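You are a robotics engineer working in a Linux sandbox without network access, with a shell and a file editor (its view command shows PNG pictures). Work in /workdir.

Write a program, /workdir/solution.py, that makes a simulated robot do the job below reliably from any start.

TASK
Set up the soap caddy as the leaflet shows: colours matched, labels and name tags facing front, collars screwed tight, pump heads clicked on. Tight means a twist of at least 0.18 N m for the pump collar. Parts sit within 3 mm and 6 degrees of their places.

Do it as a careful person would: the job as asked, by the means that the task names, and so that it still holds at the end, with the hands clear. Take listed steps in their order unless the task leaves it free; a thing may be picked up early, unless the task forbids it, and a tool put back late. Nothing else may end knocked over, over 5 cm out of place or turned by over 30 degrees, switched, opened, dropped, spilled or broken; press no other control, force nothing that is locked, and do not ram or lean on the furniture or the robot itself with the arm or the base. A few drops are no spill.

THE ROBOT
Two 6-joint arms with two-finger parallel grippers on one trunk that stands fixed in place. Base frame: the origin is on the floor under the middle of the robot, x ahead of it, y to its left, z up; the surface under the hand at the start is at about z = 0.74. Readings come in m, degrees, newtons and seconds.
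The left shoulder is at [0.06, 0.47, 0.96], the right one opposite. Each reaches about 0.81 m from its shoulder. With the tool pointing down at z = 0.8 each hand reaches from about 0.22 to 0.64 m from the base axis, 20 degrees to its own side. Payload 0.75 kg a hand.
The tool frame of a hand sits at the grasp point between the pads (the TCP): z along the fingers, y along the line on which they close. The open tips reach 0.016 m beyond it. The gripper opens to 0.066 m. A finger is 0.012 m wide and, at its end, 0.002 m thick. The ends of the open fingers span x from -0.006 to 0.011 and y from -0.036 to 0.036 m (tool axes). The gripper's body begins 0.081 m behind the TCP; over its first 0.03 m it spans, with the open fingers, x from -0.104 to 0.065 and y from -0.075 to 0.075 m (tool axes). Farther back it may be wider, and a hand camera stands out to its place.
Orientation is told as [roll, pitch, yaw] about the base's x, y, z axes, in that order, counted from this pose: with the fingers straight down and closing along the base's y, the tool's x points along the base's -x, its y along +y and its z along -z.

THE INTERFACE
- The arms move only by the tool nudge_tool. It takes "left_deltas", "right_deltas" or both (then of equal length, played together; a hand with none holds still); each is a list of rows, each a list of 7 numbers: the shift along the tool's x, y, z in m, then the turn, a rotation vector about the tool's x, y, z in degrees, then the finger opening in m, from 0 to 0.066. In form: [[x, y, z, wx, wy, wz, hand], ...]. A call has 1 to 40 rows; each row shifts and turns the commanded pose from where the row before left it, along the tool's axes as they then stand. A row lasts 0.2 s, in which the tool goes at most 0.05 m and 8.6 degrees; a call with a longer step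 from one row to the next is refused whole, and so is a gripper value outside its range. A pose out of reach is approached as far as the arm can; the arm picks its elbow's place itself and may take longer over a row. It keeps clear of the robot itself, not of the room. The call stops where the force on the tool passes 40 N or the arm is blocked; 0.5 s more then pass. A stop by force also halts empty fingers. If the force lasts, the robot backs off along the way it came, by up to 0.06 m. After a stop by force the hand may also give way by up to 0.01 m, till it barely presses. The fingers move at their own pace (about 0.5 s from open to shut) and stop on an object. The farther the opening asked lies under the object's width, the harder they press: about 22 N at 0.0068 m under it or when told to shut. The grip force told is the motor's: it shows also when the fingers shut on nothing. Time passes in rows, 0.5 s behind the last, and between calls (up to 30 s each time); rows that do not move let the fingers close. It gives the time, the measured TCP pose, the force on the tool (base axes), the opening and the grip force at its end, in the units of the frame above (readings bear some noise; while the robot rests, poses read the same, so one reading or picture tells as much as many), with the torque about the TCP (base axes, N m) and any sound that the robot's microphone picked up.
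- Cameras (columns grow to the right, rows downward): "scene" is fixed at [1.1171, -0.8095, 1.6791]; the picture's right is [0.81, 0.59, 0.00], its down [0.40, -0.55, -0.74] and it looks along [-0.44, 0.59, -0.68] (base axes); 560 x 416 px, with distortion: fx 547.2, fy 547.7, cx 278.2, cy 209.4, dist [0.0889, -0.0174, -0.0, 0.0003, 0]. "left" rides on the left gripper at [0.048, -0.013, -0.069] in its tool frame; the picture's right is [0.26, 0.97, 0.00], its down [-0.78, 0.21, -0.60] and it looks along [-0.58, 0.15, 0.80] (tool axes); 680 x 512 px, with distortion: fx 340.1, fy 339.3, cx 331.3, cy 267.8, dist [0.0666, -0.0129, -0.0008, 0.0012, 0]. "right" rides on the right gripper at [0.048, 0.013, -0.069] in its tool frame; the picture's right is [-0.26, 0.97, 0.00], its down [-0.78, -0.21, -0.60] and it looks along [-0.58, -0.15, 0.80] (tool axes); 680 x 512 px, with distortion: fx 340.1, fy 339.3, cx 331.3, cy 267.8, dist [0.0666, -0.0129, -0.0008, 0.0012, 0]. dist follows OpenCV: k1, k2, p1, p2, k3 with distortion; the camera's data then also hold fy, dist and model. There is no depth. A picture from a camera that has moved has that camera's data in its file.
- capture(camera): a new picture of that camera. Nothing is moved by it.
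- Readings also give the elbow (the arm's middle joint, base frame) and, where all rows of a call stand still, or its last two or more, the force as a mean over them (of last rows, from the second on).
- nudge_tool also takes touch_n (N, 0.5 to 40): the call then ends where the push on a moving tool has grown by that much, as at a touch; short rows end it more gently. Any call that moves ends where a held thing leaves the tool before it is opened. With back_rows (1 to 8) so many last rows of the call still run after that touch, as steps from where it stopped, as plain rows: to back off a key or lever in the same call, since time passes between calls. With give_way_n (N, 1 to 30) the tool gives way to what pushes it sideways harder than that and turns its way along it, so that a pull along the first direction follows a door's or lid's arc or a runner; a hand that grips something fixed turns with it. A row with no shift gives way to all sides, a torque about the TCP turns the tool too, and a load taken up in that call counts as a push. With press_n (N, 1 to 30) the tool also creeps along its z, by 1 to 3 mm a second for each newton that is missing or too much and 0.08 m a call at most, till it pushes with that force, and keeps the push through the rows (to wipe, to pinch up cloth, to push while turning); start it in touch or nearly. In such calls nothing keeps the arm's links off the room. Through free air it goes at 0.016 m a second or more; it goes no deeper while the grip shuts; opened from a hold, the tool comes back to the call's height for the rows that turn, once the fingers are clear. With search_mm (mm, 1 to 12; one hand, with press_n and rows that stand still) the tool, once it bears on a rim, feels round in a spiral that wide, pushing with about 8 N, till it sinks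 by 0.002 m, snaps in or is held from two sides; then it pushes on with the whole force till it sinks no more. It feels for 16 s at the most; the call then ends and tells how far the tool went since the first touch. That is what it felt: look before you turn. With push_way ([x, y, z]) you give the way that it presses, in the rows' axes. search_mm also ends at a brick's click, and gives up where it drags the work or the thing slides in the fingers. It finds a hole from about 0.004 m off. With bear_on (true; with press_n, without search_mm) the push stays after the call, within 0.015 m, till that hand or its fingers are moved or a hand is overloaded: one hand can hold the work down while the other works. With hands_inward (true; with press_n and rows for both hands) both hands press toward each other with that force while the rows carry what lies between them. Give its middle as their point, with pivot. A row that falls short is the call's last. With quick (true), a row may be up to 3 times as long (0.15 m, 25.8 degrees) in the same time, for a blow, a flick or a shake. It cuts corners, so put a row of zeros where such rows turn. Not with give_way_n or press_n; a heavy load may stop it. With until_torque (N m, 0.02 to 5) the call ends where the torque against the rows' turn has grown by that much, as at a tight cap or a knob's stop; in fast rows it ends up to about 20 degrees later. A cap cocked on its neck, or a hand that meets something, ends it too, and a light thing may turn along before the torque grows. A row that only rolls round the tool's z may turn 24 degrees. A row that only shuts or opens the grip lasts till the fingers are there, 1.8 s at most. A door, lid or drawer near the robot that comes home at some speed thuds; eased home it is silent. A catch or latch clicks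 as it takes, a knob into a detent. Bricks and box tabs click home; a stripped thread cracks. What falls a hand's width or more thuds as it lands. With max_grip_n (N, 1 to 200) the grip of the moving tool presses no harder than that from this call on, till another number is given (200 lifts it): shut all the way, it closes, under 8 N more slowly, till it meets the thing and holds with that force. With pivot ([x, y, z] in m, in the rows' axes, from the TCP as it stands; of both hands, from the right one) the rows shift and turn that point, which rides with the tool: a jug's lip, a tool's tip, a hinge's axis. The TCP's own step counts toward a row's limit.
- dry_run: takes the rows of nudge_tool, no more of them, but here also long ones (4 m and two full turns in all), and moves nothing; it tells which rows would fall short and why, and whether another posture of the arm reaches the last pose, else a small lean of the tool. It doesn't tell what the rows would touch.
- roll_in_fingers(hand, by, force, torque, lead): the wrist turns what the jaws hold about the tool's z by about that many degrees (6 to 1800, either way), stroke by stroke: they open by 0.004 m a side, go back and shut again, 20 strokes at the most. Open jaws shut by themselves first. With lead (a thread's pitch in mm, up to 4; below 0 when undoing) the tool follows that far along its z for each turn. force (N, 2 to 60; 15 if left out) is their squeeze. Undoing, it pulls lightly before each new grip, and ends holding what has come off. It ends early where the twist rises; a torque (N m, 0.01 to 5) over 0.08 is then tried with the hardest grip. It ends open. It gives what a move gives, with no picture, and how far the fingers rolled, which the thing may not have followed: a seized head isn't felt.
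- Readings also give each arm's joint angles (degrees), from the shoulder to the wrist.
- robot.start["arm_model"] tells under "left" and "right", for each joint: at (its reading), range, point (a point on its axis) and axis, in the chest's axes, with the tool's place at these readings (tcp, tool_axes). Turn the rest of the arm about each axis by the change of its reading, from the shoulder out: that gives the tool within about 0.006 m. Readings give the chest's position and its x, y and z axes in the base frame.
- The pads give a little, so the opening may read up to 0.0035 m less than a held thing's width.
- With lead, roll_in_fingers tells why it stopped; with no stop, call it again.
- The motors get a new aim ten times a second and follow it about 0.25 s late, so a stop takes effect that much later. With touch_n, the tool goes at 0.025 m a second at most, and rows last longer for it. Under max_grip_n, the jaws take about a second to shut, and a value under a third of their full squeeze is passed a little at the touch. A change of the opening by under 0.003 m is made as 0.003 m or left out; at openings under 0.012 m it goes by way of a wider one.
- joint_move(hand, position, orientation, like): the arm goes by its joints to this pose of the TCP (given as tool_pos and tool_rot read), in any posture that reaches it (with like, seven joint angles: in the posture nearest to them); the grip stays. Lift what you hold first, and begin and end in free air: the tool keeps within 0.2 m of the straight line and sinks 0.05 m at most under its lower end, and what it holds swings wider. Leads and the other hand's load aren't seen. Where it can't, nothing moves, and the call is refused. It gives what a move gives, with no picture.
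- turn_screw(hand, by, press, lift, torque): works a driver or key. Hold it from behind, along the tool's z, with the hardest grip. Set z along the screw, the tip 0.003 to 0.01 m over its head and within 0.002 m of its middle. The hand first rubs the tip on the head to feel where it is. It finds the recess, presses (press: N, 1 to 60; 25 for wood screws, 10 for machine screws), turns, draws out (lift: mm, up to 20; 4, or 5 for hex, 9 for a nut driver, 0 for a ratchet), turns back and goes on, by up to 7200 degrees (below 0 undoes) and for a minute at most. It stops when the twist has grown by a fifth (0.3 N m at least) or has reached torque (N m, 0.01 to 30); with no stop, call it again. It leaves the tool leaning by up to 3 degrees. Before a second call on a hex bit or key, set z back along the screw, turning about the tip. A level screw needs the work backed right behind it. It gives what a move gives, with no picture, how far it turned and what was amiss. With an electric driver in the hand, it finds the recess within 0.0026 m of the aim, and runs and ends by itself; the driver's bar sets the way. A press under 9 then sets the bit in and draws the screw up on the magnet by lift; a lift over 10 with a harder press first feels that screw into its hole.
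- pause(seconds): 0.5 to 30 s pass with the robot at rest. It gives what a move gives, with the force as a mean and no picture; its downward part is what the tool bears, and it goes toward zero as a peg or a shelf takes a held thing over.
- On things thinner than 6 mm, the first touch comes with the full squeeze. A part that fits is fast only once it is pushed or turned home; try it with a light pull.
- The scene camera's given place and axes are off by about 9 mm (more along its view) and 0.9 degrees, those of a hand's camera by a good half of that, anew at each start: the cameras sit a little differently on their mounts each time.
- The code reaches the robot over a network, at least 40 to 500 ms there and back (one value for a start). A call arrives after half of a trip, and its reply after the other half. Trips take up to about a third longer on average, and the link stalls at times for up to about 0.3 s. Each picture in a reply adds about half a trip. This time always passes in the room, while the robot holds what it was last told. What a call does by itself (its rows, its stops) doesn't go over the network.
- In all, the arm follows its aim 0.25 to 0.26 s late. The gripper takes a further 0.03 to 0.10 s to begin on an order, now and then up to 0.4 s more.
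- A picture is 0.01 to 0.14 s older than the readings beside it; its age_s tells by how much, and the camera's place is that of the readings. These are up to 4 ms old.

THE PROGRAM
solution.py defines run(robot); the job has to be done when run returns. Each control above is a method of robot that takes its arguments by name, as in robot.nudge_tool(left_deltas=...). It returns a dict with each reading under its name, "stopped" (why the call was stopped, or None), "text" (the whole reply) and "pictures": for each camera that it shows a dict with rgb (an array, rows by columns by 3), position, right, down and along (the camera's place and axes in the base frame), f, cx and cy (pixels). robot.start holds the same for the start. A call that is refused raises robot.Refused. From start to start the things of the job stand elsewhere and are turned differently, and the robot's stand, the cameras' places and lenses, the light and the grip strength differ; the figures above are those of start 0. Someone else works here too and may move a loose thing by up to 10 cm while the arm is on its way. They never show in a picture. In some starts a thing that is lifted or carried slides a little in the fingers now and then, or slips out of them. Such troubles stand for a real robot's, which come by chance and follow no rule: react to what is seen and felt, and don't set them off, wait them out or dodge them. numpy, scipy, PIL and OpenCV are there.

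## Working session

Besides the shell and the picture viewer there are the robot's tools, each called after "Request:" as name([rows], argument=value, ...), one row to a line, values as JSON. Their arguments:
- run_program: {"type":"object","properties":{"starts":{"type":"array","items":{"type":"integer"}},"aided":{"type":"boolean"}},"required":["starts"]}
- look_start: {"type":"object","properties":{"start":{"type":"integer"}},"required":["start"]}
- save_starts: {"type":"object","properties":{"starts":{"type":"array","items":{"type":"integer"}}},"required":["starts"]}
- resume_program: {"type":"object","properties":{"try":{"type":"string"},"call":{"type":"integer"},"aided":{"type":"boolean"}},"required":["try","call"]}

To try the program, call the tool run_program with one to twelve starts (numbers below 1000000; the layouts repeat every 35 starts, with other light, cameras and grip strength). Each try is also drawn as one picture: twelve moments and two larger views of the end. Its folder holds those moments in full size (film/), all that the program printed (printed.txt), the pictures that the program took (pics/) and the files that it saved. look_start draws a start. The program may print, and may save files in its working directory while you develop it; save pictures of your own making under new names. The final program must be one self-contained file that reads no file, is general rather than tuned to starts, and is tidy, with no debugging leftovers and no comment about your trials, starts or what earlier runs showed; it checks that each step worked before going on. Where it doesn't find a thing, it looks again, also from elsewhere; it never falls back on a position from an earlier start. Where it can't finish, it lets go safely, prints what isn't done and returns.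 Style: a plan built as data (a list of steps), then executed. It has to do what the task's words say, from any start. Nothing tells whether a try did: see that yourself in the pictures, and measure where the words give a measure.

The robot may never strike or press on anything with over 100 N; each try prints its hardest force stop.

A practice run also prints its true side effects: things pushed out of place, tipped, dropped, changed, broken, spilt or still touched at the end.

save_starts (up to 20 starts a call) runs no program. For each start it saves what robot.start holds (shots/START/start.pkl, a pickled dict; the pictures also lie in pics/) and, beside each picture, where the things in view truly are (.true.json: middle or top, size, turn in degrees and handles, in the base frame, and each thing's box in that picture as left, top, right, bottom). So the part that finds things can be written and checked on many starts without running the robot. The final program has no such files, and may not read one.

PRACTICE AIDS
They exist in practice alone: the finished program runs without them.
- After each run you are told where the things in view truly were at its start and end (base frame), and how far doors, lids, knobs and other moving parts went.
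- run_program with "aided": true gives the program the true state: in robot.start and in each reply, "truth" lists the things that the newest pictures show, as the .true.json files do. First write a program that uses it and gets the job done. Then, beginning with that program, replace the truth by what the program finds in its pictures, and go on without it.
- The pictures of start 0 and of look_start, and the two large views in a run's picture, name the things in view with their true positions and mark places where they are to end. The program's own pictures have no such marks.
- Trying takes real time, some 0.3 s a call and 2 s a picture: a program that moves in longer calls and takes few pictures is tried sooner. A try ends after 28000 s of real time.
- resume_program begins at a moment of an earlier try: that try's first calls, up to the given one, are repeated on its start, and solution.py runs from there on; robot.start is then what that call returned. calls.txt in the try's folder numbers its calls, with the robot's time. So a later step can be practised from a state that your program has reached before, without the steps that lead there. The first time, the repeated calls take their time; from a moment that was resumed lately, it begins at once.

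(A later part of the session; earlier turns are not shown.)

```bash
cd /workdir; cat dev/d_kin.py dev/e_parts.py dev/g_room.py
```

```text
# ---------------------------------------------------------------------- the arms' geometry

SIGN = {"right": 1, "left": -1}
UPPER_ARM, FOREARM, HAND = 305.94, 300.0, 199.7
ELBOW_BEND = np.radians(78.69)
JOINT_AXIS = (2, 1, 1, 0, 1, 0)
LIMITS = np.radians([[-110, -104, 2, -175, 0, -175], [110, 70, 150, 175, 126, 175]])
LONGEST_SPAN = 600.0
TOOL_DOWN = np.diag([-1.0, 1.0, -1.0])
TOOL_IN_LINK = pose((HAND, 0, 0), about("y", 90))


def chain(joints):
    """The frames of the six links and of the tool, from the shoulder, for one set of angles or many."""
    angles = np.moveaxis(joints + np.array([0, -ELBOW_BEND, ELBOW_BEND - np.pi / 2, 0, 0, 0]), -1, 0)
    frames = [np.eye(4)]
    for angle, axis, length in zip(angles, JOINT_AXIS, (0, 0, UPPER_ARM, FOREARM, 0, 0)):
        link = np.tile(pose((length, 0, 0)), np.shape(angle) + (1, 1))
        a, b = (axis + 1) % 3, (axis + 2) % 3
        link[..., a, a] = link[..., b, b] = np.cos(angle)
        link[..., b, a], link[..., a, b] = np.sin(angle), -np.sin(angle)
        frames.append(frames[-1] @ link)
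    return frames[1:] + [frames[-1] @ TOOL_IN_LINK]


def jacobian(frames):
    """How the joints shift the tool (rows 0-2) and turn it (rows 3-5)."""
    axes = np.array([frame[:3, axis] for frame, axis in zip(frames, JOINT_AXIS)])
    return np.c_[np.cross(axes, frames[6][:3, 3] - np.array([frame[:3, 3] for frame in frames[:6]])), axes].T


def joints_for(tools):
    """The joint angles for tool poses (from the shoulder), and the distances to the wrist that they ask for."""
    wrist = tools[..., :3, 3] - HAND * tools[..., :3, 2]
    span = np.linalg.norm(wrist, axis=-1)
    reach = np.clip(span, 100, UPPER_ARM + FOREARM - 1e-3)
    waist, slope = np.arctan2(wrist[..., 1], wrist[..., 0]), np.arcsin(wrist[..., 2] / span)
    upper = slope + np.arccos((UPPER_ARM ** 2 + reach ** 2 - FOREARM ** 2) / (2 * UPPER_ARM * reach))
    lower = slope - np.arccos((FOREARM ** 2 + reach ** 2 - UPPER_ARM ** 2) / (2 * FOREARM * reach))
    along = np.stack([np.cos(waist) * np.cos(lower), np.sin(waist) * np.cos(lower), np.sin(lower)], -1)
    across = np.stack([-np.sin(waist), np.cos(waist), 0 * waist], -1)
    hand = np.stack([along, across, np.cross(along, across)], -2) @ tools[..., :3, :3] @ TOOL_IN_LINK[:3, :3].T
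    shoulder = ELBOW_BEND - upper
    return np.stack([waist, shoulder, np.pi / 2 - shoulder - lower, np.arctan2(hand[..., 1, 0], -hand[..., 2, 0]),
                     np.arccos(np.clip(hand[..., 0, 0], -1, 1)), np.arctan2(hand[..., 0, 1], hand[..., 0, 2])],
                    -1), span


def strain(joints, span):
    """A cost that grows toward the joints' limits and the stretched arm, and is endless too near them."""
    room = np.degrees(np.minimum(joints - LIMITS[0], LIMITS[1] - joints)) / [8, 2.5, 5, 7, 10, 7]
    cost = (np.maximum(3 - room, 0) ** 2).sum(-1) / 4 + np.maximum(span - 565, 0) ** 2 / 1200
    return np.where((room.min(-1) > 1) & (span < LONGEST_SPAN), cost, np.inf)


def leaning(tilt, azimuth, camera_up):
    """Tool axes with the wrist tilted away from the vertical, toward an azimuth (degrees)."""
    return about("z", azimuth - 180) @ about("y", -tilt) @ TOOL_DOWN @ about("z", 180 if camera_up else 0)


def shoulder_of(side):
    return pose((60, -470 * SIGN[side], 960))


def read_tool(side, reply):
    turn = Rotation.from_euler("xyz", reply[side + "_tool_rot"], degrees=True).as_matrix()
    return pose(1000 * np.array(reply[side + "_tool_pos"]), turn @ TOOL_DOWN)


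def read_joints(side, reply):
    """Joint angles from a reply, sharpened by its finer reading of the tool's pose."""
    sign = SIGN[side]
    joints = np.radians(np.array(reply[side + "_joint angles"])[[0, 1, 3, 4, 5, 6]] * [sign, 1, 1, sign, 1, sign])
    frames = chain(joints)
    miss = step_between(frames[6], inverse(shoulder_of(side)) @ read_tool(side, reply))
    weight = np.repeat([0.012, 1.0], 3)
    rows = np.vstack([jacobian(frames) * weight[:, None], np.eye(6)])
    return joints + np.linalg.lstsq(rows, np.r_[miss * weight, np.zeros(6)], rcond=None)[0]


class Linkage(Body):
    """An arm's end in its shoulder's frame. What is estimated are the errors of the joints' readings:
    a constant, a sine and a cosine of the angle, and a slack that changes as the joint moves."""

    SLACK = np.radians([0.03, 0.04, 0.06, 0.2, 0.25, 0.1])

    def __init__(self, belief, shoulder, joints):
        sigmas = np.r_[np.radians([1, 1, 1, 2.5, 2.5, 2.5] + [0.3] * 12), self.SLACK]
        self.joints, self.errors, self.belief, self.parent = joints, np.zeros(24), belief, shoulder
        self.update()
        belief.add(self, np.diag(sigmas ** 2))

    @staticmethod
    def terms(joints):
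        return np.stack([np.ones_like(joints), np.sin(joints), np.cos(joints), np.ones_like(joints)], -2)

    def true_joints(self, joints):
        return joints + (self.terms(joints) * self.errors.reshape(4, 6)).sum(-2)

    def update(self):
        self.frames = chain(self.true_joints(self.joints))
        self.local = self.frames[6]

    def correct(self, step):
        self.errors = self.errors + step
        self.update()

    def own_rows(self):
        return (jacobian(self.frames)[:, None] * self.terms(self.joints)).reshape(6, 24)

    def moved_to(self, joints):
        memory = np.exp(-np.degrees(np.abs(joints - self.joints)) / 3 - 0.01)
        span = slice(self.span.stop - 6, self.span.stop)
        rows = np.zeros((6, len(self.belief.doubt)))
        rows[:, span] = np.diag(memory)
        self.belief.rewrite(span, rows, np.diag((1 - memory ** 2) * self.SLACK ** 2))
        self.joints, self.errors = joints, self.errors * np.r_[np.ones(18), memory]
        self.update()


# ---------------------------------------------------------------------- the gripper and its camera

OPEN = 66.0
FINGERTIP = np.array([3.5, 0.0, 15.8])
BLADE = ((-60, 7.1, 33.6, -27.8, 24.1), (15.8, 0, 2.3, -1.4, 8.36))
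KNUCKLE = ((-66, 7.9, 31, 0, 26), (-46, 5.8, 27, 0, 26), (-38, 5, 25, 0, 22.5), (-32, 4.4, 22, 0, 17))
PALM = Shape([box(-26, 20, -76, 76, -100, -66), box(-120, -20, -25, 25, -140, -92), box(20, 70, -25, 25, -110, -66),
              box(-32, 32, -32, 32, -240, -100)])


def fingers(opening, pieces=(BLADE, KNUCKLE)):
    """Both fingers in the tool's frame. A piece lists sections: z, inner and outer y, low and high x."""
    return Shape([[[(x, way * (opening / 2 + y), z)
                    for x, y in [(high, outer), (0.8 * low, outer), (low, inner), (high, inner)][::way]]
                   for z, inner, outer, low, high in piece] for piece in pieces for way in (1, -1)])


def hand_balls(opening):
    """Balls that cover a hand and the room that it needs: x, y, z in the tool's frame, and the radius."""
    balls = [(x, y, -85, 16) for x in (-11, 4) for y in range(-60, 61, 20)]
    balls += [(55, 10, -79, 15), (55, -10, -79, 15), (35, 0, -100, 20), (-45, 0, -120, 22), (-70, 0, -125, 22),
              (-98, 0, -115, 28), (-5, 0, -112, 32), (0, 0, -145, 30), (0, 0, -175, 30)]
    for z in (14.5, 9, 3, -5, -15, -28, -43, -58):
        inner, outer, low, high = [np.interp(z, *np.array(BLADE)[:, [0, k]].T) for k in (1, 2, 3, 4)]
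        radius = (outer - inner) / 2
        balls += [(x, way * (opening + inner + outer) / 2, z, radius) for way in (1, -1)
                  for x in np.linspace(low + 0.6 * radius, high - 0.6 * radius, 3)]
    balls = np.array(balls)
    balls[:, 3] += 1.0 + 0.04 * (FINGERTIP[2] - balls[:, 2])
    return balls


def fit_mount(view, stated, opening):
    """Where a hand's camera truly sits in the tool's frame, from the open fingers that it sees."""
    belief = Belief()
    blades = Body(belief, None, np.eye(4), spread(0, 0), fingers(opening, [BLADE]), -BRIGHT)
    knuckles = Body(belief, None, np.eye(4), spread(0, 0), fingers(opening, [KNUCKLE]))
    camera = Body(belief, None, stated, spread(4, 0.35))
    shot = Shot(view, camera, [(knuckles, 3.0)])
    outline = shot.outline(blades, spacing=9.0)
    shifts = np.stack(np.meshgrid(*[np.arange(-12.0, 13)] * 3), -1).reshape(-1, 3)
    score = outline.scores(view.project(outline.seen - shifts[:, None]), 3.0) * (1 - 6e-4 * (shifts ** 2).sum(1))
    start = np.zeros(len(belief.doubt))
    start[camera.span][:3] = stated[:3, :3] @ shifts[score.argmax()]
    adjust(belief, shot, [blades], (8, 6, 4, 3, 2, 1.5, 1), start)
    return camera.frame, shot.outline(blades).match()


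# ---------------------------------------------------------------------- the kit

COLOURS = ("teal", "orange", "purple")
TONES = {"teal": unit([0, -1, 0.1]), "orange": unit([0, 0.8, -0.6]), "purple": unit([0, 0.3, 0.95]),
         "caddy": unit([0, 0.75, -0.65]), "tray": unit([0, 0.75, -0.65]), "head": -BRIGHT}
PITCH, POCKET_X, POCKET_HALF, SLOT_X, CADDY_TOP = 72.0, -10.0, 25.4, 35.1, 34.0
TRAY_HALF, TRAY_FLOOR, BOTTLE_TOP = (150.0, 135.0), 4.0, 119.0
TRAYS = np.array([(50.0, -290.0), (50.0, 290.0)])
FIXTURES = [("tray", upright(*middle, 0), ((0.3, 0.3, 0.05), 0.05)) for middle in TRAYS] + [
    ("leaflet", np.eye(4), ((2, 2, 0.05), (0.05, 0.05, 0.5))),
    ("rack", upright(-62, 290, 0), ((0.5, 0.5, 0.05), (0.05, 0.05, 0.2))),
    *[("pump", upright(-62, 290 + y, 8), ((1.5, 1.5, 0.2), (1, 1, 0))) for y in (-PITCH, 0, PITCH)]]
LOOSE_PARTS = [("caddy", None), *itertools.product(("bottle", "tag", "clip"), COLOURS),
               *itertools.product(("head", "collar", "holder"), [None] * 3)]


def kit_shapes():
    slab = box(-45.2, 45.2, -112.2, 112.2, 0, CADDY_TOP)
    holes = [ring for y in (-PITCH, 0, PITCH) for ring in (
        rounded(POCKET_HALF, POCKET_HALF, 6.1, CADDY_TOP, POCKET_X, y),
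        box(SLOT_X - 2.2, SLOT_X + 2.2, y - 22.3, y + 22.3, 0, CADDY_TOP)[1])]
    label = np.array([(25, 16.8, 92.3), (25, -16.8, 92.3), (25, -16.8, 44.8), (25, 16.8, 44.8)])
    nozzle = [circle(radius, x)[:, [2, 0, 1]] + [0, 0, z] for radius, x, z in ((5.3, 8, 16.9), (3.05, 39.5, 14.2))]
    prong = np.array([(5.3, 10.9), (-8.4, 10.9), (-11.3, 9.8), (-7.3, 7.15), (6.5, 7.15)])
    corner = np.array([(11.6, 6), (5.3, 10.9), (6.5, 7.15)])
    sheet = [np.array([(x, 210.3, z), (x - 2, 210.3, z), (x - 2, -210.3, z), (x, -210.3, z)])
             for x, z in ((-99.5, 4.4), (-251.3, 265.1))]
    return {
        "caddy": Shape([slab], [(slab[1], 1)] + [(ring, -1) for ring in holes]),
        "tray": Shape([[rounded(*TRAY_HALF, 11.8, z) for z in (0, 9.8)]]),
        "rack": Shape([box(-17.1, 17.1, -112.2, 112.2, 114.4, 118.4)], creases=True),
        "holder": Shape([box(-4, 4, -24, 24, 0, 12)]),
        "leaflet": Shape([sheet]),
        "bottle": Shape([[rounded(25, 25, 9.5, 0), rounded(25, 25, 9.5, 97.9), circle(13, 105)],
                         turned((11.7, 103), (11.7, BOTTLE_TOP))], [(circle(9.6, BOTTLE_TOP), -1), (label, 1)]),
        "tag": Shape([box(-2, 2, -22, 22, 0, 36)], creases=True),
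        "pump": Shape([turned((12.1, 111.5), (12.1, 113.1)), turned((6.6, 113.1), (6.6, 128.5)),
                       turned((3.9, 128.5), (3.9, 142), (3.1, 143)), turned((2, 70), (8, 83.4), (8, 111.5)),
                       turned((2, 0), (2, 70))], [(circle(12.1, 113.1), 0)]),
        "collar": Shape([turned((15.8, 0), (15.8, 14.8), (15.1, 16))], [(circle(6.5, 16), 0), (circle(15.1, 16), 0)]),
        "head": Shape([turned((11.8, 0), (11.8, 16)), turned((13, 16), (13, 18.9), (11, 21)), nozzle]),
        "clip": Shape([prism(piece[::way] * [1, way], 0, 12) for piece in (prong, corner) for way in (1, -1)]
                      + [prism([(11.6, 6), (6.5, 7.15), (6.5, -7.15), (11.6, -6)], 0, 12),
                         box(10.6, 24.7, -3.6, 3.6, 0, 12)]),
    }


SHAPES = kit_shapes()


def block(half_x, half_y, low, high, radius=0.0, x=0.0, y=0.0, slope=0.0):
    """An upright block with rounded sides, as its frame, its half sizes and the sides' radius."""
    return (pose((x, y, 0), about("y", slope)) @ upright(0, 0, (low + high) / 2),
            np.array([half_x, half_y, (high - low) / 2]), radius)


def rod(radius, low, high):
    return block(radius, radius, low, high, radius)


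BULK = {
    "caddy": [block(45.2, 112.2, 0, CADDY_TOP)],
    "tray": [],
    "holder": [block(6, 26, 0, 12)],
    "rack": [block(17.1, 112.2, 114, 118.4)] + [block(17.1, 3, 0, 114, y=y) for y in (-109.2, 109.2)],
    "leaflet": [block(5, 213, 0, 309, x=-98, slope=-30.2)],
    "bottle": [block(25, 25, 0, 101, 6), rod(12, 101, BOTTLE_TOP)],
    "tag": [block(2.1, 22, 0, 36)],
    "pump": [rod(2, 0, 70), rod(8, 70, 111.5), rod(12.1, 111.5, 113.1), rod(6.6, 113.1, 128.5), rod(3.9, 128.5, 143)],
    "collar": [rod(15.8, 0, 16)],
    "head": [rod(13, 0, 21), block(15, 4.5, 11, 21, x=25)],
    "clip": [block(11.5, 10.9, 0, 12), block(7, 3.6, 0, 12, x=17.7)],
}


# ---------------------------------------------------------------------- keeping clear of things

SURROUNDINGS = [block(900, 900, -100, 0), block(900, 200, 0, 65, y=645), block(900, 200, 0, 65, y=-645),
                block(200, 900, 0, 65, x=450), block(200, 900, 0, 65, x=-440),
                *[block(*TRAY_HALF, -20, TRAY_FLOOR, 0, x, y) for x, y in TRAYS],
                *[rim for x, y in TRAYS for way in (1, -1) for rim in (
                    block(2, 135, 0, 10, 0, x + 148 * way, y), block(150, 2, 0, 10, 0, x, y + 133 * way))]]
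RAISE_HAND, WANDERING = np.radians([0, -1, 0, 0, 1, 0]), np.radians([15, 15, 15, 30, 25, 35])


def skin_of(kind, frame, spacing=14.0):
    """Points all over the bulk of a thing."""
    points = []
    for centre, half, radius in BULK[kind]:
        grid = np.stack(np.meshgrid(*[np.linspace(-h, h, int(2 * h / spacing) + 2) for h in half]), -1).reshape(-1, 3)
        grid = grid[(np.abs(grid) > half - 1e-6).any(1)]
        core = np.clip(grid[:, :2], radius - half[:2], half[:2] - radius)
        grid[:, :2] = core + radius * unit(grid[:, :2] - core)
        points.append(carry(frame @ centre, grid))
    return np.vstack(points)


class Room:
    """The table and the things on it as blocks, and balls that stand for an arm. A lost thing may be anywhere."""

    def __init__(self, things, balls=np.zeros((0, 4))):
        blocks = SURROUNDINGS + [(thing.frame @ centre, half, radius) for thing in things if not thing.lost
                                 for centre, half, radius in BULK[thing.kind]]
        lost = [thing for thing in things if thing.lost and thing.kind != "holder"]
        heights = [thing.shape.start[:, 2].max() + (TRAY_FLOOR if thing.lost else thing.frame[2, 3])
                   for thing in things if thing in lost or any(map(thing.rides_on, lost))]
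        blocks += [block(900, 900, 0, max(heights))] if heights else []
        self.blocks = [(inverse(frame), half, radius) for frame, half, radius in blocks]
        self.middles = np.array([frame[:3, 3] for frame, _, _ in blocks])
        self.extents = np.array([np.abs(frame[:3, :3]) @ half for frame, half, _ in blocks])
        self.balls = balls

    def gaps(self, balls, enough=30.0):
        """How far each set of balls (..., ball, 4) keeps from everything; no more is told than enough."""
        flat = balls.reshape(-1, 4)
        gaps = np.full(len(flat), enough)
        low, high = (flat[:, :3] - flat[:, 3:] - enough).T.copy(), (flat[:, :3] + flat[:, 3:] + enough).T.copy()
        for (back, half, radius), middle, extent in zip(self.blocks, self.middles, self.extents):
            near = np.flatnonzero(low[2] < middle[2] + extent[2])
            for axis in (1, 0):
                near = near[(low[axis, near] < (middle + extent)[axis]) & (high[axis, near] > (middle - extent)[axis])]
            if len(near):
                beyond = np.abs(carry(back, flat[near, :3])) - half
                side = beyond[:, :2] + radius
                side = np.hypot(*np.maximum(side, 0).T) + np.minimum(side.max(1), 0) - radius
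                gap = np.hypot(np.maximum(side, 0), np.maximum(beyond[:, 2], 0))
                gap += np.minimum(np.maximum(side, beyond[:, 2]), 0)
                gaps[near] = np.minimum(gaps[near], gap - flat[near, 3])
        if len(self.balls):
            apart = cdist(flat[:, :3], self.balls[:, :3]) - self.balls[:, 3]
            gaps = np.minimum(gaps, apart.min(1) - flat[:, 3])
        return gaps.reshape(balls.shape[:-1]).min(-1)


def eased(waypoints, pace=1.0):
    """Joint angles, row by row, along straight legs that start and end gently."""
    rows = []
    for start, end in zip(waypoints, waypoints[1:]):
        tools = chain(start + np.linspace(0, 1, 9)[:, None] * (end - start))[6]
        length = np.linalg.norm(np.diff(tools[:, :3, 3], axis=0), axis=1).sum()
        count = int(max(length / 28, np.degrees(np.abs(end - start)).max() / 6.5) / pace) + 2
        share = np.arange(1, count + 1) / count
        rows += list(start + (share - 0.1 * np.sin(2 * np.pi * share))[:, None] * (end - start))
    return np.array(rows)


def is_easy(joints):
    return np.isfinite(strain(joints, size(chain(joints)[4][:3, 3])))


def grown_way(start, end, is_clear):
    """Waypoints from a tree of clear legs that is grown at random from either end; or None."""
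    chance, trees = np.random.default_rng(0), ([[start]], [[end]])
    for turn in range(800):
        tree, other = trees[::1 - turn % 2 * 2]
        aim = start + chance.uniform() * (end - start) + 8 * RAISE_HAND + WANDERING * chance.normal(size=6)
        branch = min(tree, key=lambda branch: size((branch[-1] - aim) / WANDERING))
        branch = branch + [branch[-1] + chance.uniform(0.05, 0.7) * unit(aim - branch[-1])]
        if is_easy(branch[-1]) and is_clear(branch[-2:]):
            tree.append(branch)
            rest = min(other, key=lambda rest: size((rest[-1] - branch[-1]) / WANDERING))
            if is_clear([branch[-1], rest[-1]]):
                return (branch + rest[::-1])[::1 - turn % 2 * 2]
    return None


def shortened(way, is_clear):
    """The way without the waypoints that it can do without."""
    if len(way) < 3:
        return way
    farthest = next((k for k in range(len(way) - 1, 1, -1) if is_clear([way[0], way[k]])), 1)
    return way[:1] + shortened(way[farthest:], is_clear)


def route(arm, room, end):
    """Joint angles that lead an arm, with what it holds, clear of the room to other angles; or None.
    Only near its ends may the route come as close to things as the ends do."""
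    start = arm.joints
    at_ends = room.gaps(arm.balls(np.array([start, end])), arm.berth + 2) - 1.5
    lifted = [[start] + [start + a * RAISE_HAND] * (a > 0) + [end + b * RAISE_HAND] * (b > 0) + [end]
              for a, b in sorted(itertools.product((0, 5, 10, 18, 28), repeat=2), key=sum)]
    for berth, widening in ((arm.berth, 40.0), (arm.berth / 2, 0.0)):
        def is_clear(way):
            return all(map(is_easy, way[1:-1])) and all(
                (room.gaps(arm.balls(rows), berth + 1)
                 > np.minimum((at_ends + widening * cdist(rows, [start, end], "chebyshev")).min(1), berth)).all()
                for rows in (eased(way, pace) for pace in (2.0, 0.3)))

        way = next(filter(is_clear, lifted), None) or grown_way(start, end, is_clear)
        if way:
            return list(eased(shortened(way, is_clear)))
    return None
```

```bash
cd /workdir; cat dev/f_arm.py dev/i_find.py
```

```text
# ---------------------------------------------------------------------- moving a soft arm

HINDRANCES, LINK_BALLS = ("out of reach", "leant on something"), 12


class Trouble(Exception):
    """A step did not go as it should."""


def between(start, end, share):
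    return shifted(start, share * step_between(start, end))


def straight(poses, pace):
    """Poses along straight lines from the first pose through the others, about pace millimetres apart."""
    path = []
    for start, end in zip(poses, poses[1:]):
        step = step_between(start, end)
        count = int(max(size(step[:3]), 200 * size(step[3:])) / pace) + 1
        path += [between(start, end, (k + 1) / count) for k in range(count)]


class Arm:
    """One arm. Its joints trail their aims by an amount that depends on the way they last moved, so
    every aim is set ahead by that lag, and the lag is learnt from the readings."""

    LAG = np.radians([[0.1, 0.65, 0.55, 0.12, 0.25, 0.12], [-0.1, -0.35, 0.1, -0.12, -0.1, -0.12]])
    STIFFNESS = np.array([80.0, 220.0, 200.0, 50.0, 50.0, 10.0]) * 1000

    def __init__(self, robot, belief, stand, side):
        self.robot, self.side = robot, side
        self.other = self.held = self.hold = self.free_spot = None
        self.reply, self.joints = robot.start, read_joints(side, robot.start)
        self.aim, self.ways, self.learnt = self.joints, np.zeros(6, int), np.zeros((2, 6))
        self.opening, self.width = OPEN, 1000 * robot.start[side + "_gripper_width"]
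        self.shoulder = Body(belief, stand, shoulder_of(side), spread(6, 0.5))
        self.linkage = Linkage(belief, self.shoulder, self.joints)
        self.tool = Body(belief, self.linkage, np.eye(4), spread(1, 0.3), fingers(self.width))
        self.palm = Body(belief, self.tool, np.eye(4), np.zeros((0, 0)), PALM)
        view = View(robot.start["pictures"][side])
        stated = inverse(read_tool(side, robot.start)) @ view.stated
        self.camera = Body(belief, self.tool, fit_mount(view, stated, self.width)[0], spread(0.2, 0.06))

    @property
    def frame(self):
        return self.tool.frame

    @property
    def berth(self):
        """How far the arm should keep from things on its way: the farther, the less sure its own place is."""
        return 12 + 1.5 * self.tool.doubt_against(None)

    def solve(self, tools):
        """The joint readings at which the tool truly has these poses, and what they cost."""
        true, span = joints_for(inverse(self.shoulder.frame) @ tools @ inverse(self.tool.local))
        joints = true
        for _ in range(2):
            joints = joints + true - self.linkage.true_joints(joints)
        return joints, strain(joints, span)

    def balls(self, joints, opening=None):
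        """Balls that cover the arm and what it holds, for rows of joint angles."""
        frames = [self.shoulder.frame @ frame for frame in chain(self.linkage.true_joints(joints))]
        hand = hand_balls(self.width if opening is None else opening)
        if self.held and opening is None:
            skin = skin_of(self.held.kind, self.held.local)
            hand = np.vstack([hand, np.c_[skin, np.full(len(skin), 2.0)]])
        parts = [(frames[1], [(x, 0, 0, 58) for x in (180, 240, 300)]),
                 (frames[2], [(x, 0, 0, 42) for x in range(60, 301, 30)]), (frames[6] @ self.tool.local, hand)]
        return np.concatenate([np.concatenate([
            np.array(balls)[:, :3] @ frame[:, :3, :3].transpose(0, 2, 1) + frame[:, None, :3, 3],
            np.tile(np.array(balls)[:, 3:], (len(joints), 1, 1))], -1) for frame, balls in parts], 1)

    def lag(self, joints, ways):
        """How far each joint rests from its aim after moving down (way 0) or up (way 1)."""
        frames = chain(joints)
        heading = frames[0][:3, 0]
        load = heading @ (0.006 * frames[2] + 0.0105 * frames[4] + 0.004 * frames[6])[:3, 3]
        lag = self.LAG + self.learnt
        lag[:, 1] += np.radians([0.16, 0.1]) * load
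        return lag[ways, np.arange(6)]

    def learn(self, miss, gain):
        miss = np.clip(miss, -0.012, 0.012)
        self.learnt[self.ways, np.arange(6)] += gain * miss
        self.learnt[1 - self.ways, np.arange(6)] += 0.4 * gain * miss
        self.learnt = np.clip(self.learnt, -0.02, 0.02)

    def note(self, reply):
        for arm in (self, self.other):
            arm.reply, arm.width = reply, 1000 * reply[arm.side + "_gripper_width"]
            arm.tool.shape = fingers(arm.width)
            arm.joints = read_joints(arm.side, reply)
            arm.linkage.moved_to(arm.joints)

    def check(self, may_stop=False):
        """Raise if the last call lost what is held, or ended early when it should not."""
        cut_short = self.reply["stopped"] or next((words for words in HINDRANCES if words in self.reply["text"]), None)
        if cut_short:
            self.aim = self.joints
        if self.held and not self.opening and self.width < 0.4 * self.hold.width:
            raise Trouble(f"the {self.held} slipped out of the fingers")
        if cut_short and not may_stop:
            raise Trouble(f"the {self.side} arm was held up: {cut_short}")
        return not cut_short

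    def send(self, aims, still=0, **options):
        """Play aims of the joints as rows of the tool; False if a stop that was asked for came."""
        rows, last = [], chain(self.aim)[6]
        for aim in aims:
            target = chain(aim)[6]
            step = step_between(np.eye(4), inverse(last) @ target)
            count = int(max(size(step[:3]) / 48, np.degrees(size(step[3:])) / 8.4)) + 1
            start = last
            for k in range(count):
                now = between(start, target, (k + 1) / count)
                step = step_between(np.eye(4), inverse(last) @ now)
                rows.append(np.r_[step[:3] / 1000, np.degrees(step[3:]), self.opening / 1000].tolist())
                last = now
        rows += [[0.0] * 6 + [self.opening / 1000]] * still
        self.aim = aims[-1] if aims else self.aim
        for first in range(0, len(rows), 40):
            self.note(self.robot.nudge_tool(**{self.side + "_deltas": rows[first:first + 40]}, **options))
            if not self.check(may_stop="until_torque" in options):
                return False
        return True

    def follow(self, path, exact=True, free=True, start=None, **options):
        """Move through joint angles. If exact, a joint that reverses first takes up its play.
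        free: nothing is touched, so that what is missed at the end is lag."""
        aims, last, moved = [], self.joints if start is None else start, np.zeros(6, bool)
        self.asked = path[-1]
        for joints in path:
            if (joints < LIMITS[0]).any() or (joints > LIMITS[1]).any() or np.abs(joints - last).max() > 0.5:
                raise Trouble(f"the {self.side} arm cannot go that way")
            moving = np.abs(joints - last) > np.radians(0.01)
            ways = np.where(moving, joints > last, self.ways).astype(int)
            lag = self.lag(joints, ways)
            if exact and (ways != self.ways)[:3].any():
                aims.append(last - lag)
            aims.append(joints - lag)
            last, self.ways, moved = np.where(moving, joints, last), ways, moved | moving
        arrived = self.send(aims, still=int(exact), **options)
        if arrived and free:
            self.learn((self.joints - path[-1]) * moved, 0.6)
        return arrived

    def fly(self, path):
        """Follow a route through free air, and remember where it ends as a spot to come back to."""
        self.free_spot = None
        self.follow(path, exact=False)
        self.free_spot = carry(self.frame, FINGERTIP)

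    def back_out(self):
        """Draw the hand back to where it came from, or else lift it."""
        shift = 30 * UP if self.free_spot is None else self.free_spot - carry(self.frame, FINGERTIP)
        if size(shift) > 3:
            self.line(pose(shift) @ self.frame, pace=8, free=False)

    def miss(self, target, point):
        """The step that would bring the tool to a pose, about a point of the tool."""
        return step_between(self.frame @ pose(point), target @ pose(point))

    def line(self, *targets, pace=20.0, **options):
        """Move the tool along straight lines, by about pace millimetres a row."""
        return self.follow(list(self.solve(straight([self.frame, *targets], pace))[0]), **options)

    def reach(self, target, within, point=FINGERTIP):
        """Go straight to a pose nearby, and correct what is missed."""
        for _ in range(3):
            self.line(target, pace=6)
            if size(self.miss(target, point)[:3]) < within:
                return

    def glide(self, *targets, pace=2.0):
        """Go on slowly in touch with something: from the pose last asked for, not from the one reached."""
        start = self.shoulder.frame @ chain(self.linkage.true_joints(self.asked))[6] @ self.tool.local
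        self.follow(list(self.solve(straight([start, *targets], pace))[0]), free=False, start=self.asked)

    def grip(self, opening, **options):
        self.opening = float(opening)
        self.send([], still=1, **options)

    def aim_at(self, aim):
        """Give the joints an absolute aim nearby: it is met more exactly than the end of a row."""
        if np.abs(aim - self.joints).max() > 0.35:
            raise Trouble(f"the {self.side} arm is far from where it should be")
        tool, sign = shoulder_of(self.side) @ chain(aim)[6], SIGN[self.side]
        try:
            reply = self.robot.joint_move(
                hand=self.side, position=(tool[:3, 3] / 1000).tolist(),
                orientation=Rotation.from_matrix(tool[:3, :3] @ TOOL_DOWN).as_euler("xyz", degrees=True).tolist(),
                like=np.insert(np.degrees(aim) * [sign, 1, 1, sign, 1, sign], 2, 0).tolist())
        except self.robot.Refused:
            self.send([aim], still=1)
        else:
            self.aim = aim
            self.note(reply)
            self.check()

    def relax(self):
        """Aim at where the arm is, so that it presses on nothing."""
        self.aim_at(self.joints - self.lag(self.joints, np.zeros(6, int)) / 2
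                    - self.lag(self.joints, np.ones(6, int)) / 2)

    def twist(self):
        """The torque against a clockwise turn about the vertical, from the last joint: it has the least friction."""
        axis = read_tool(self.side, self.reply)[:3, 2]
        return self.reply[self.side + "_moment"] @ axis / axis[2]

    def give(self, joints, force, point):
        """How far the joints yield when a point of the tool pushes with a force (world axes)."""
        frames = chain(joints)
        force = self.shoulder.frame[:3, :3].T @ force
        return jacobian(frames).T @ np.r_[force, np.cross(frames[6][:3, :3] @ point, force)] / self.STIFFNESS

    def press(self, target, force=np.zeros(3), point=FINGERTIP):
        """Go on to a pose, so as to push there with a force."""
        joints = self.solve(target)[0]
        self.aim_at(joints - self.lag(joints, self.ways) + self.give(joints, force, point))

    def shove(self, target, point):
        """Go straight to a pose against friction, pushing the harder along the way the more the tool trails."""
        start, way, force = self.frame, self.miss(target, point)[:3], 7.0
        count = int(size(way) / 10) + 1
        self.ways = (self.solve(target)[0] > self.joints).astype(int)
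        for k in range(1, count + 5):
            goal = between(start, target, min(k / count, 1))
            joints, last = self.solve(goal)[0], self.aim
            aim = joints - self.lag(joints, self.ways) + self.give(joints, force * unit(way), point)
            self.send([last + share * (aim - last) for share in (0.33, 0.67, 1)], still=1)
            behind = self.miss(goal, point)[:3] @ unit(way)
            if k >= count and behind < 2:
                return
            force = np.clip(force + 0.5 * behind, 0, 20)


# ---------------------------------------------------------------------- finding things

TABLE_HEIGHT, DOUBTFUL = 740.0, 2
SCANNED_YAWS = {"caddy": range(-60, 61, 6), "bottle": range(-45, 45, 15), "tag": range(-90, 90, 15),
                "clip": range(0, 360, 15), "head": range(0, 360, 15), "collar": [0], "pump": []}
LOOKOUTS = [(50, -290), (50, 290), (30, 0)] + [(x, y) for x in (180, -40) for y in (-400, -140, 140, 400)]
Print = namedtuple("Print", "x half_width heights plain_heights contrast faces")
PRINTED = {"bottle": Print(25.0, 12, (49, 88), (40, 96), 0.22, 4), "tag": Print(2.0, 15, (26, 28), (21, 33), 0.12, 2)}


class NotFound(Exception):
    """Something was searched for in vain."""


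def square(half, pitch):
    """Points on a level grid about the origin."""
    line = np.arange(pitch / 2 - half, half, pitch)
    return np.stack(np.meshgrid(line, line, [0.0]), -1).reshape(-1, 3)


def scan(shot, body, centre, offsets, yaws, blur=2.0):
    """Try an upright body at offsets from a centre. Returns the best share of its outline on edges, and the pose."""
    best = (0.0, None)
    for yaw in yaws:
        outline = shot.whole_outline(body, upright(*centre, yaw), max(body.shape.radius / 8, 4))
        if len(outline) > 5:
            pixels = shot.view.project(outline.seen + (offsets @ shot.camera.frame[:3, :3])[:, None])
            scores = outline.scores(pixels, blur) / len(outline)
            if scores.max() > best[0]:
                best = (scores.max(), upright(*(centre + offsets[scores.argmax()]), yaw))
    return best


def find_kit(picture):
    """The pose of the kit in the robot's base frame, from its two trays in the scene's picture; or None."""
    belief, view = Belief(), View(picture)
    shot = Shot(view, Body(belief, None, view.stated, spread(6, 0.6)))
    shape = Shape([[carry(frame, ring) for ring in SHAPES["tray"].solids[0]] for kind, frame, _ in FIXTURES[:2]])
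    trays = Body(belief, None, np.eye(4), flat(40, 3), shape, TONES["tray"])
    trays.local = scan(shot, trays, np.array([520, 0, TABLE_HEIGHT]), square(260, 6.5), range(-15, 16, 3))[1]
    adjust(belief, shot, [trays], (4, 3, 2, 1.4, 1))
    return trays.frame if shot.outline(trays).match() > 0.4 else None


def print_contrast(shot, thing, frame):
    """How much brighter the front face is where its print belongs than where it is plain; 0 if not in view."""
    x, half, *strips, _, _ = PRINTED[thing.kind]
    frame = inverse(shot.camera.frame) @ frame
    points = carry(frame, [[(x, y, z) for y in np.linspace(-half, half, 15) for z in heights] for heights in strips])
    pixels = shot.view.project(points)
    clear = (shot.view.shows(pixels) & unscreened(points.reshape(-1, 3), shot.screens(thing)).reshape(2, -1)).all(0)
    if clear.mean() < 0.5 or unit(points[0, 0]) @ frame[:3, 0] > -0.2:
        return 0.0
    return np.subtract(*sample(shot.view.tones, pixels)[:, clear, 0].mean(1))


class Finder(Cell):
    """Finding where things stand."""

    @property
    def missing(self):
        return [thing for thing in self.things if thing.lost and thing.kind != "holder"]

    def nearest_arm(self, point):
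        """The arm to look at a point with: a free one if there is one."""
        return min(self.arms.values(), key=lambda arm: size(arm.shoulder.frame[:3, 3] - point) + 1e3 * bool(arm.held))

    def locate(self, thing):
        """Look at a thing from one side after another, ever less sure of its place; then search for it."""
        middle, sights = carry(thing.frame, thing.shape.middle), []
        arm = self.nearest_arm(middle)
        for attempt, arm in enumerate((arm, arm, arm.other)):
            joints = self.viewpoint(arm, middle, 130 + thing.shape.radius, 60, sights[-1:], spare=thing.shape.radius)
            if joints is not None and not arm.held:
                arm.opening = OPEN
                self.travel(arm, joints)
                if self.look(arm).get(thing, 0) > (0.45 if thing.parent else 0.6):
                    return
                sights.append(middle - arm.camera.frame[:3, 3])
                thing.loosen(flat(3 * (attempt + 1), 4 * (attempt + 1)))
        thing.lost, thing.missed = True, 0
        self.find_lost(middle[:2])

    def review(self):
        """Make sure of the things that pictures have cast doubt on. One that has not moved just shows faintly."""
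        for thing in self.things:
            if thing.missed >= DOUBTFUL and not thing.lost and not self.holder_of(thing):
                print('   review', thing)
                before = thing.frame
                self.locate(thing)
                thing.is_faint = size(step_between(before, thing.frame)[:3]) < 2
        self.find_lost()

    def find_lost(self, near=None):
        """Search the table, from a spot on if one is given, till nothing is missing."""
        for spot in LOOKOUTS if near is None else [near] + sorted(LOOKOUTS, key=lambda spot: size(spot - near)):
            if self.missing:
                self.survey(spot)
        if self.missing:
            raise NotFound("not found: " + ", ".join(map(str, self.missing)))

    def survey(self, spot):
        """Look at a spot of the table from several sides, and seek the lost things in these pictures."""
        point, shots = np.r_[spot, 15.0], []
        arm = self.nearest_arm(point)
        try:
            for distance, rise, across in ((330, 70, []), (260, 55, [(0, 1, 0)]), (260, 60, [(1, 0, 0)])):
                joints = self.viewpoint(arm, point, distance, rise, across, spare=140)
                if joints is not None:
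                    arm.opening = 0.0 if arm.held else OPEN
                    self.travel(arm, joints)
                    self.look(arm)
                    shots.append(self.last_shot.frozen())
            absent = set()
            for thing in self.missing:
                if str(thing) not in absent and not self.seek(thing, point, shots):
                    absent.add(str(thing))
            dbg_survey(self, shots)
        finally:
            if shots:
                self.belief.drop_from(shots[0].camera)

    def seek(self, thing, point, shots):
        """Scan pictures for a thing about a point, and test the likeliest poses in all of them."""
        room = self.room(without=self.missing + self.all("holder"))
        kept, best = self.belief.keep(), (0.6, None)
        for shot in shots:
            hits = []
            for centre in point + square(180, 90):
                centre[2], offsets = ground(*centre[:2]), square(45, 3)
                offsets = offsets[room.gaps(np.c_[centre + offsets + 19 * UP, np.full(len(offsets), 8)][:, None]) > 0]
                if len(offsets) and (centre - shot.camera.frame[:3, 3]) @ shot.camera.frame[:3, 2] > 120:
                    hits.append(scan(shot, thing, centre, offsets, SCANNED_YAWS[thing.kind]))
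            for score, frame in sorted(hits, key=lambda hit: -hit[0])[:4]:
                if score > 0.2:
                    match = self.test(thing, frame, shots)
                    print('      hit', thing, round(score, 2), round(match, 2), thing.frame[:3, 3], round(yaw_of(thing.frame)))
                    if match > best[0]:
                        best = (match, self.belief.keep())
                    self.belief.restore(kept)
            if best[0] > 0.75:
                break
        if best[1]:
            self.belief.restore(best[1])
            thing.loosen(flat(1.5, 2))
            if thing.kind in PRINTED:
                self.face_front(thing, shots)
        return not thing.lost

    def test(self, thing, frame, shots):
        """Put a thing at a pose, fit it to the pictures that show it, and tell how well they bear it out."""
        frame[2, 3] = ground(*frame[:2, 3])
        thing.put(None, frame, flat(3, 6))
        thing.lost = False
        shots = [shot for shot in shots if shot.may_show(thing) and shot.share_shown(thing) > 0.5]
        for shot in shots:
            self.fit_together(shot, [thing], 0.0)
        outlines = [shot.outline(thing) for shot in shots]
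        return sum(outline.match() * len(outline) for outline in outlines) / (sum(map(len, outlines)) + 8)

    def face_front(self, thing, shots):
        """Of a thing's like faces, make that one its front which has the print."""
        mark = PRINTED[thing.kind]
        frames = [thing.local @ upright(0, 0, 0, 360 * k / mark.faces) for k in range(mark.faces)]
        contrasts = [max(print_contrast(shot, thing, frame) for shot in shots) for frame in frames]
        print('      print', thing, np.array(contrasts))
        if max(contrasts) > contrasts[0] + mark.contrast:
            thing.local = frames[np.argmax(contrasts)]
```

```bash
cd /workdir/tmp; cat ld.py r3.py r4.py r10.py; cat ../dev/x_dbg.py; cat ../exp/full.py; cat sm.sh lg.sh m.py; nproc; ls ../runs | tail -40
```

```text
from stub import *
import io
def load_state(path):
    class U(pickle.Unpickler):
        def persistent_load(self,p): return globals()[p[1]] if p[0]=='class' else SHAPES[p[1]]
        def find_class(self,m,n): return globals()[n] if n in globals() and isinstance(globals()[n],type) and not m.startswith('numpy') else super().find_class(m,n)
    cell=U(io.BytesIO(pickle.load(open(path,'rb')))).load()
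    for a in cell.arms.values(): a.other=cell.arms['left' if a.side=='right' else 'right']
    return cell
from ld import *
import time,sys
def show(cell,t,goals):
    arms=cell.arms.values(); room=cell.room(without=[t])
    print(t,t.frame[:3,3].round(0),round(yaw_of(t.frame)),'parent',t.parent,'stand',cell.stand.frame[:3,3].round(0),round(yaw_of(cell.stand.frame),1),'caddy',cell.caddy.frame[:2,3].round(0),round(yaw_of(cell.caddy.frame),1))
    src=Site(None,t.frame,FITS[t.kind].lift*UP)
    for name,site in(('src',src),('goal',goals[0])):
        for a in arms:
            H=HOLDS[t.kind]; c0=hold_costs(a,room,H,[site],False)[0]; c1=hold_costs(a,room,H,[site])[0]
            print('  ',name,a.side,'kin',np.isfinite(c0).sum(),round(c0.min(),1),'free',np.isfinite(c1).sum(),round(c1.min(),1), desc(Leg(a,H[c1.argmin()],site,c1.min()),t) if name=='src' and np.isfinite(c1.min()) else '')
    t0=time.time(); leg=cell.next_leg(t,goals); print('  leg',leg.cost,leg.arm and (desc(leg,t),leg.site.frame[:3,3].round(0)),round(time.time()-t0,1))
if __name__=='__main__':
  for run,k,kind,col in (('100',21,'clip','purple'),('104',21,'clip','purple'),('43',21,'clip','purple'),('103',21,'clip','purple'),('92',22,'clip','orange')):
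    cell=load_state(f'/workdir/runs/051_start{run}/s{k}.pkl'); print('#',run)
    show(cell,cell.part_for(kind,col),cell.places(kind,col))
from ld import *
import sys
def blockers(cell,t,arm,site,most=30):
    room=cell.room(without=[t]); H=HOLDS[t.kind]; c0=hold_costs(arm,room,H,[site],False)[0]
    things=[x for x in cell.things if x is not t]
    for k in np.argsort(c0)[:min(most,np.isfinite(c0).sum())]:
        h=H[k]; q=arm.solve(np.array([site.frame,site.frame@pose(site.way)])@h.tool)[0]; b=arm.balls(q,h.opening)
        out=[]
        for x in [None]+things:
            r=Room([x] if x else [])
            if x: r.blocks,r.middles,r.extents=r.blocks[15:],r.middles[15:],r.extents[15:]
            g=r.gaps(b[:,:,None],10.)
            if g.min()<1: i=np.unravel_index(g.argmin(),g.shape); out.append(f'{x}:{g.min():.1f}@{i[1]}')
        z=-(site.frame@h.tool)[:3,2]
        print(f"   lean {D(np.arccos(min(z[2],1))):.0f} az {D(np.arctan2(z[1],z[0]))%360:.0f} {'up' if h.tool[2,0]>0 else 'down'} w{h.width} c{c0[k]:.1f}",*out)
D=np.degrees
if __name__=='__main__':
  for run,k,kind,col in (('100',21,'clip','purple'),('104',21,'clip','purple'),('43',21,'clip','purple')):
    cell=load_state(f'/workdir/runs/051_start{run}/s{k}.pkl'); print('#',run)
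    t=cell.part_for(kind,col); blockers(cell,t,cell.arms['right'],Site(None,t.frame,FITS[t.kind].lift*UP),14)
    print([ (str(x),x.frame[:3,3].round(0)) for x in cell.all('holder')])
from ld import *
def table(cell,spots_,carries):
    for spot in spots_:
        kept=cell.belief.keep(); cell.caddy.local=spot; out=[]
        for c in carries:
            th,goals=cell.part_for(*c),cell.places(*c); out.append(cell.next_leg(th,goals).cost); th.put(goals[0].base,goals[0].seat,spread(0,0))
        cell.belief.restore(kept); print('   ',spot[:2,3],np.round(out,1))
if __name__=='__main__':
  for r in sys.argv[1].split(','):
    cell=load_state(f'/workdir/runs/054_start{r}/s8.pkl'); print('#',r,cell.stand.frame[:3,3].round(),[np.degrees(a.linkage.errors[:6]).round(1) for a in cell.arms.values()])
    table(cell,CADDY_SPOTS[:5],AFTER_TAGS)


import pickle, time, os, sys, traceback
np.set_printoptions(precision=2,suppress=True,linewidth=220)
D=np.degrees
import builtins
def print(*a,**k):
    with open('log.txt','a') as f: builtins.print(*a,file=f,**k)
def say(*a): print('FAILED',*a); builtins.print(*a)
def mm(x): return np.r_[x[:3],D(x[3:])]
NPIC=[0]; LOOKS=[]
def overlay(shot,things,name,k=1):
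    im=shot.view.rgb.copy()
    for t in things:
        if getattr(t,'lost',False) or not shot.may_show(t): continue
        for p in shot.outline(t,spacing=5.).pixels: cv2.circle(im,tuple((p*8).astype(int)),5,(255,0,0) if getattr(t,'colour',0)!='orange' else (0,0,255),-1,cv2.LINE_AA,3)
    NPIC[0]+=1; cv2.putText(im,f'{NPIC[0]} {name}',(5,20),0,.6,(255,255,0),2)
    cv2.imwrite(f'o{NPIC[0]:03d}.jpg',im[...,::-1],[1,92])
_note=Arm.note; LOG=[]
_aim_at=Arm.aim_at
def aim_at(self,aim): self._abs=aim.copy(); _aim_at(self,aim)
Arm.aim_at=aim_at
def save_log(): pickle.dump(LOG,open('log.pkl','wb'))
def note(self,reply):
    _note(self,reply); LOG.append((self.side,self.joints,np.array(reply[self.side+'_ft_force']),np.array(reply[self.side+'_moment']),getattr(self,'_abs',None),self.ways.copy(),str(self.held),reply['time'])); self._abs=None
    extra=[l for l in reply['text'].split('\n') if not l.startswith(('left_','right_','time','chest','right joints','left joints','stops so far'))]
    if extra: print('      !',reply['time'],extra)
Arm.note=note
def state(a): s=a.side; r=a.reply; return f"t={r['time']} F={np.array(r[s+'_ft_force'])} M={np.array(r[s+'_moment'])} w={a.width:.1f}/{r[s+'_finger_force']}"
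def kit_of(truth):
    b=np.mean([t['centre'] for t in truth if t['name']=='square pump bottle'],0)*1000; p=np.mean([t['centre'] for t in truth if t['name']=='dip tube pump'],0)*1000
    d=p-b; yaw=np.arctan2(d[1],d[0])-np.arctan2(580,-22); R=spin([0,0,yaw]); o=b+R@[40,290,0]; o[2]=740
    return pose(o,R)
def dbg_survey(cell,shots):
    for sh in shots: overlay(sh,cell.things,'survey')
_look=Cell.look
def look(cell,arm,name=None,things=None):
    name=name or sys._getframe(1).f_code.co_name
    t=time.process_time(); before=arm.frame; m=_look(cell,arm,things)
    print('   look',NPIC[0]+1,name,'tool',mm(step_between(before,arm.frame)),arm.side[0],' '.join(f'{k}:{v:.2f}' for k,v in m.items() if v<.5 or k in(arm.held,arm.other.held) or k.kind=='caddy' or (name=='survey' and k.kind in('tray','rack','leaflet'))),f'{time.process_time()-t:.1f}s')
    overlay(cell.last_shot,cell.things,name); back=inverse(arm.camera.frame)
    LOOKS.append(dict(n=NPIC[0],call=cell.robot.r_calls(),side=arm.side,width=arm.width,tool=back@arm.frame,cam=arm.camera.frame,things=[(t.kind,t.colour,back@t.frame,m.get(t),t is arm.held) for t in cell.things])); pickle.dump(LOOKS[-1],open('looks.pkl','ab')); return m
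Cell.look=lambda cell,arm,things=None: look(cell,arm,sys._getframe(1).f_code.co_name,things)
def save_state(cell,name):
    r=cell.robot; cell.robot=None; cell.last_shot=None
    for a in cell.arms.values(): a.robot=None; a.reply={k:v for k,v in a.reply.items() if k!='pictures'}
    import copy
    pickle.dump(dump(cell),open(name+'.pkl','wb')); cell.robot=r
    for a in cell.arms.values(): a.robot=r
    print('SAVED',name,'call',r.calls)
def dump(cell):
    import io
    class P(pickle.Pickler):
        def persistent_id(self,o):
            if isinstance(o,type) and globals().get(o.__name__) is o and o.__module__==Cell.__module__: return ('class',o.__name__)
            if isinstance(o,Shape):
                for k,v in SHAPES.items():
                    if v is o: return ('shape',k)
    f=io.BytesIO(); P(f).dump(cell); return f.getvalue()
def load_state(path,robot):
    import io
    class U(pickle.Unpickler):
        def persistent_load(self,p): return globals()[p[1]] if p[0]=='class' else SHAPES[p[1]]
    cell=U(io.BytesIO(pickle.load(open(path,'rb')))).load(); cell.robot=robot
    for a in cell.arms.values(): a.robot=robot; a.other=cell.arms['left' if a.side=='right' else 'right']
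    return cell
class Counted:
    def __init__(s,r): s.r=r; s.calls=0; s.start=r.start; s.Refused=r.Refused
    def r_calls(s): return s.calls
    def __getattr__(s,n):
        f=getattr(s.r,n)
        def g(**k):
            r=f(**k); s.calls+=1
            if r.get('truth') and 'pictures' in r and r['pictures']: s.truth=r['truth']
            return r
        return g
def sweep(cell,arm,T): cell.travel(arm,arm.solve(T)[0])
def rel(a,b,T=np.eye(4)): return mm(step_between(T,inverse(b.frame)@a.frame))
def see(cell,a,P,d,rise,az=None,name='see',**k):
    q=cell.viewpoint(a,np.array(P,float),d,rise,[] if az is None else [about('z',az)[:,1]],**k); cell.travel(a,q); return look(cell,a,name)
def calib(cell):
    for a,g in((cell.arms['right'],-1),(cell.arms['left'],1)):
        a.relax()
        see(cell,a,(50,g*290,10),330,70,spare=140); see(cell,a,(60,g*260,10),260,55,90,spare=140); see(cell,a,(30,g*40,30),260,55); see(cell,a,(20,g*290,30),260,60,0,spare=140)

def desc(leg,t):
    z=-(t.frame@leg.hold.tool)[:3,2]; return f"{leg.arm.side} lean {D(np.arccos(min(z[2],1))):.0f} az {D(np.arctan2(z[1],z[0]))%360:.0f} {'up' if leg.hold.tool[2,0]>0 else 'down'} w{leg.hold.width} cost {leg.cost:.2f}"
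def inhand(a): return rel(a.held,a.tool,inverse(a.hold.tool))
NAME=dict(tag='name tag',bottle='square pump bottle',pump='dip tube pump',collar='pump collar',head='press-on pump head',clip='lock clip')
MID=dict(tag=(0,0,18),bottle=(0,0,59.5),pump=(0,0,71.5),collar=(0,0,8),head=(13.3,0,10.5),clip=(6.7,0,6))
def err(cell,t):
    c=[(carry(inverse(cell.K),1000*np.array(u['centre']))-carry(t.frame,MID[t.kind]),u) for u in getattr(cell.robot,'truth',[]) if u['name']==NAME[t.kind]]
    if not c: return 'no truth'
    e,u=min(c,key=lambda x:size(x[0])); return f"truth-belief {e}"
def dbg_shot(cell,arm,shot,name,*a):
    overlay(shot,cell.things,name); print('   look',NPIC[0],name,*a)
def dbg_held(cell,arm,shots,*a):
    for sh in shots: overlay(sh,cell.things,'held')
    print('   look',NPIC[0],'held'+'2'*(len(shots)-1),*a)
def put_in(cell,t,c):
    leg=cell.fetch(t,cell.places(t.kind,c)); cell.deposit(leg.arm,leg.site)
def tr(cell,*ts):
    out=[]
    for t in ts:
        c=[carry(inverse(cell.K),1000*np.array(u['centre'])) for u in cell.robot.truth if u['name']==NAME[t.kind]]
        out.append(f"{t.kind} {min(c,key=lambda x:size(x-carry(t.frame,MID[t.kind]))).round(1) if c else None}")
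    return ' '.join(out)
def yaws(cell,arm):
    if not YAWS or not cell.robot.start.get('truth') or not any(t.parent for t in cell.all('clip')): return ''
    old=cell.robot.truth; cell.robot.capture(camera='scene'); out=[]; T=cell.robot.truth; cell.robot.truth=old
    P=[(carry(inverse(cell.K),1000*np.array(u['centre'])),u) for u in T]; B=[(p,u) for p,u in P if u['name']==NAME['bottle']]
    for p,u in sorted(P,key=lambda x:(x[1]['name'],x[0][1])):
        if u['name'] in (NAME['clip'],NAME['head']) and p[2]>70 and B:
            q,v=min(B,key=lambda b:abs(b[0][1]-p[1])); k='clip' if 'clip' in u['name'] else 'head'; a=u['yaw']-90-yaw_of(cell.K)
            d=p-about('z',a)@MID[k]-q; out.append(f"{k[0]}({d[0]:.0f},{d[1]:.0f},{u['yaw']-v['yaw']:.0f}d)")
    return 'TRUE '+' '.join(out)
YAWS=False
_attempt=Job.attempt
def attempt(cell,step):
    k=PLAN.index(step)
    print('STEP',k,step.text,'call',cell.robot.calls,'t',max(a.reply['time'] for a in cell.arms.values()),'cpu',round(time.process_time()))
    trouble=_attempt(cell,step)
    if not trouble: save_state(cell,f's{k+1}')
    return trouble
Job.attempt=attempt
def run(robot):
    robot=Counted(robot); first=0
    if RESUME:
        first,robot.calls=RESUME[1:]; cell=load_state(RESUME[0],robot)
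    else:
        cell=Job(robot,find_kit(robot.start['pictures']['scene']))
        cell.K=kit_of(robot.start['truth']) if 'truth' in robot.start else np.eye(4)
    robot.truth=robot.start.get('truth',[])
    cell.work(PLAN[first:LAST+1])
    print('DONE','call',robot.calls,'t',max(a.reply['time'] for a in cell.arms.values()),'cpu',round(time.process_time()))
#!/bin/bash
# sm.sh RUN : summary
grep -aE "^(STEP|==|TROUBLE|FAILED|DONE)|seated|tightened|review|   drag|      ! " /workdir/runs/$1/log.txt | sed -E 's/ in its place at the//; s/ station//; s/\[ +/[/g; s/  +/ /g' | cut -c1-${2:-170}
#!/bin/bash
# lg.sh RUN 'from regex' 'to regex' [width] [max lines]
awk -v a="$2" -v b="$3" '!on&&$0~a{on=1;print;next} on{print; if($0~b) exit}' /workdir/runs/$1/log.txt | grep -av "   hit\|^SAVED" | sed -E 's/\[ +/[/g; s/  +/ /g; s/truth-belief/tb/' | cut -c1-${4:-170} | head -${5:-60}
import sys,cv2,numpy as np
r=sys.argv[1]; ims=[cv2.imread(f'/workdir/runs/{r}/o{int(k):03d}.jpg') for k in sys.argv[2:]]
n=2 if len(ims)<=4 else 3
while len(ims)%n: ims.append(0*ims[0])
im=np.vstack([np.hstack(ims[i:i+n]) for i in range(0,len(ims),n)]); s=min(1,1500/im.shape[1]); cv2.imwrite('/workdir/tmp/a.png',cv2.resize(im,None,fx=s,fy=s,interpolation=cv2.INTER_AREA))
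2
050_start100
050_start103
050_start38
050_start40
050_start43
050_start45
050_start54
050_start57
050_start58
050_start63
050_start66
050_start87
051_start100
051_start103
051_start104
051_start40
051_start43
051_start54
051_start57
051_start58
051_start63
051_start66
051_start82
051_start92
052_start54
053_start0
053_start5
054_start0
054_start113
054_start117
054_start122
054_start124
054_start127
054_start128
054_start135
054_start136
054_start138
054_start139
054_start5
999_off
```

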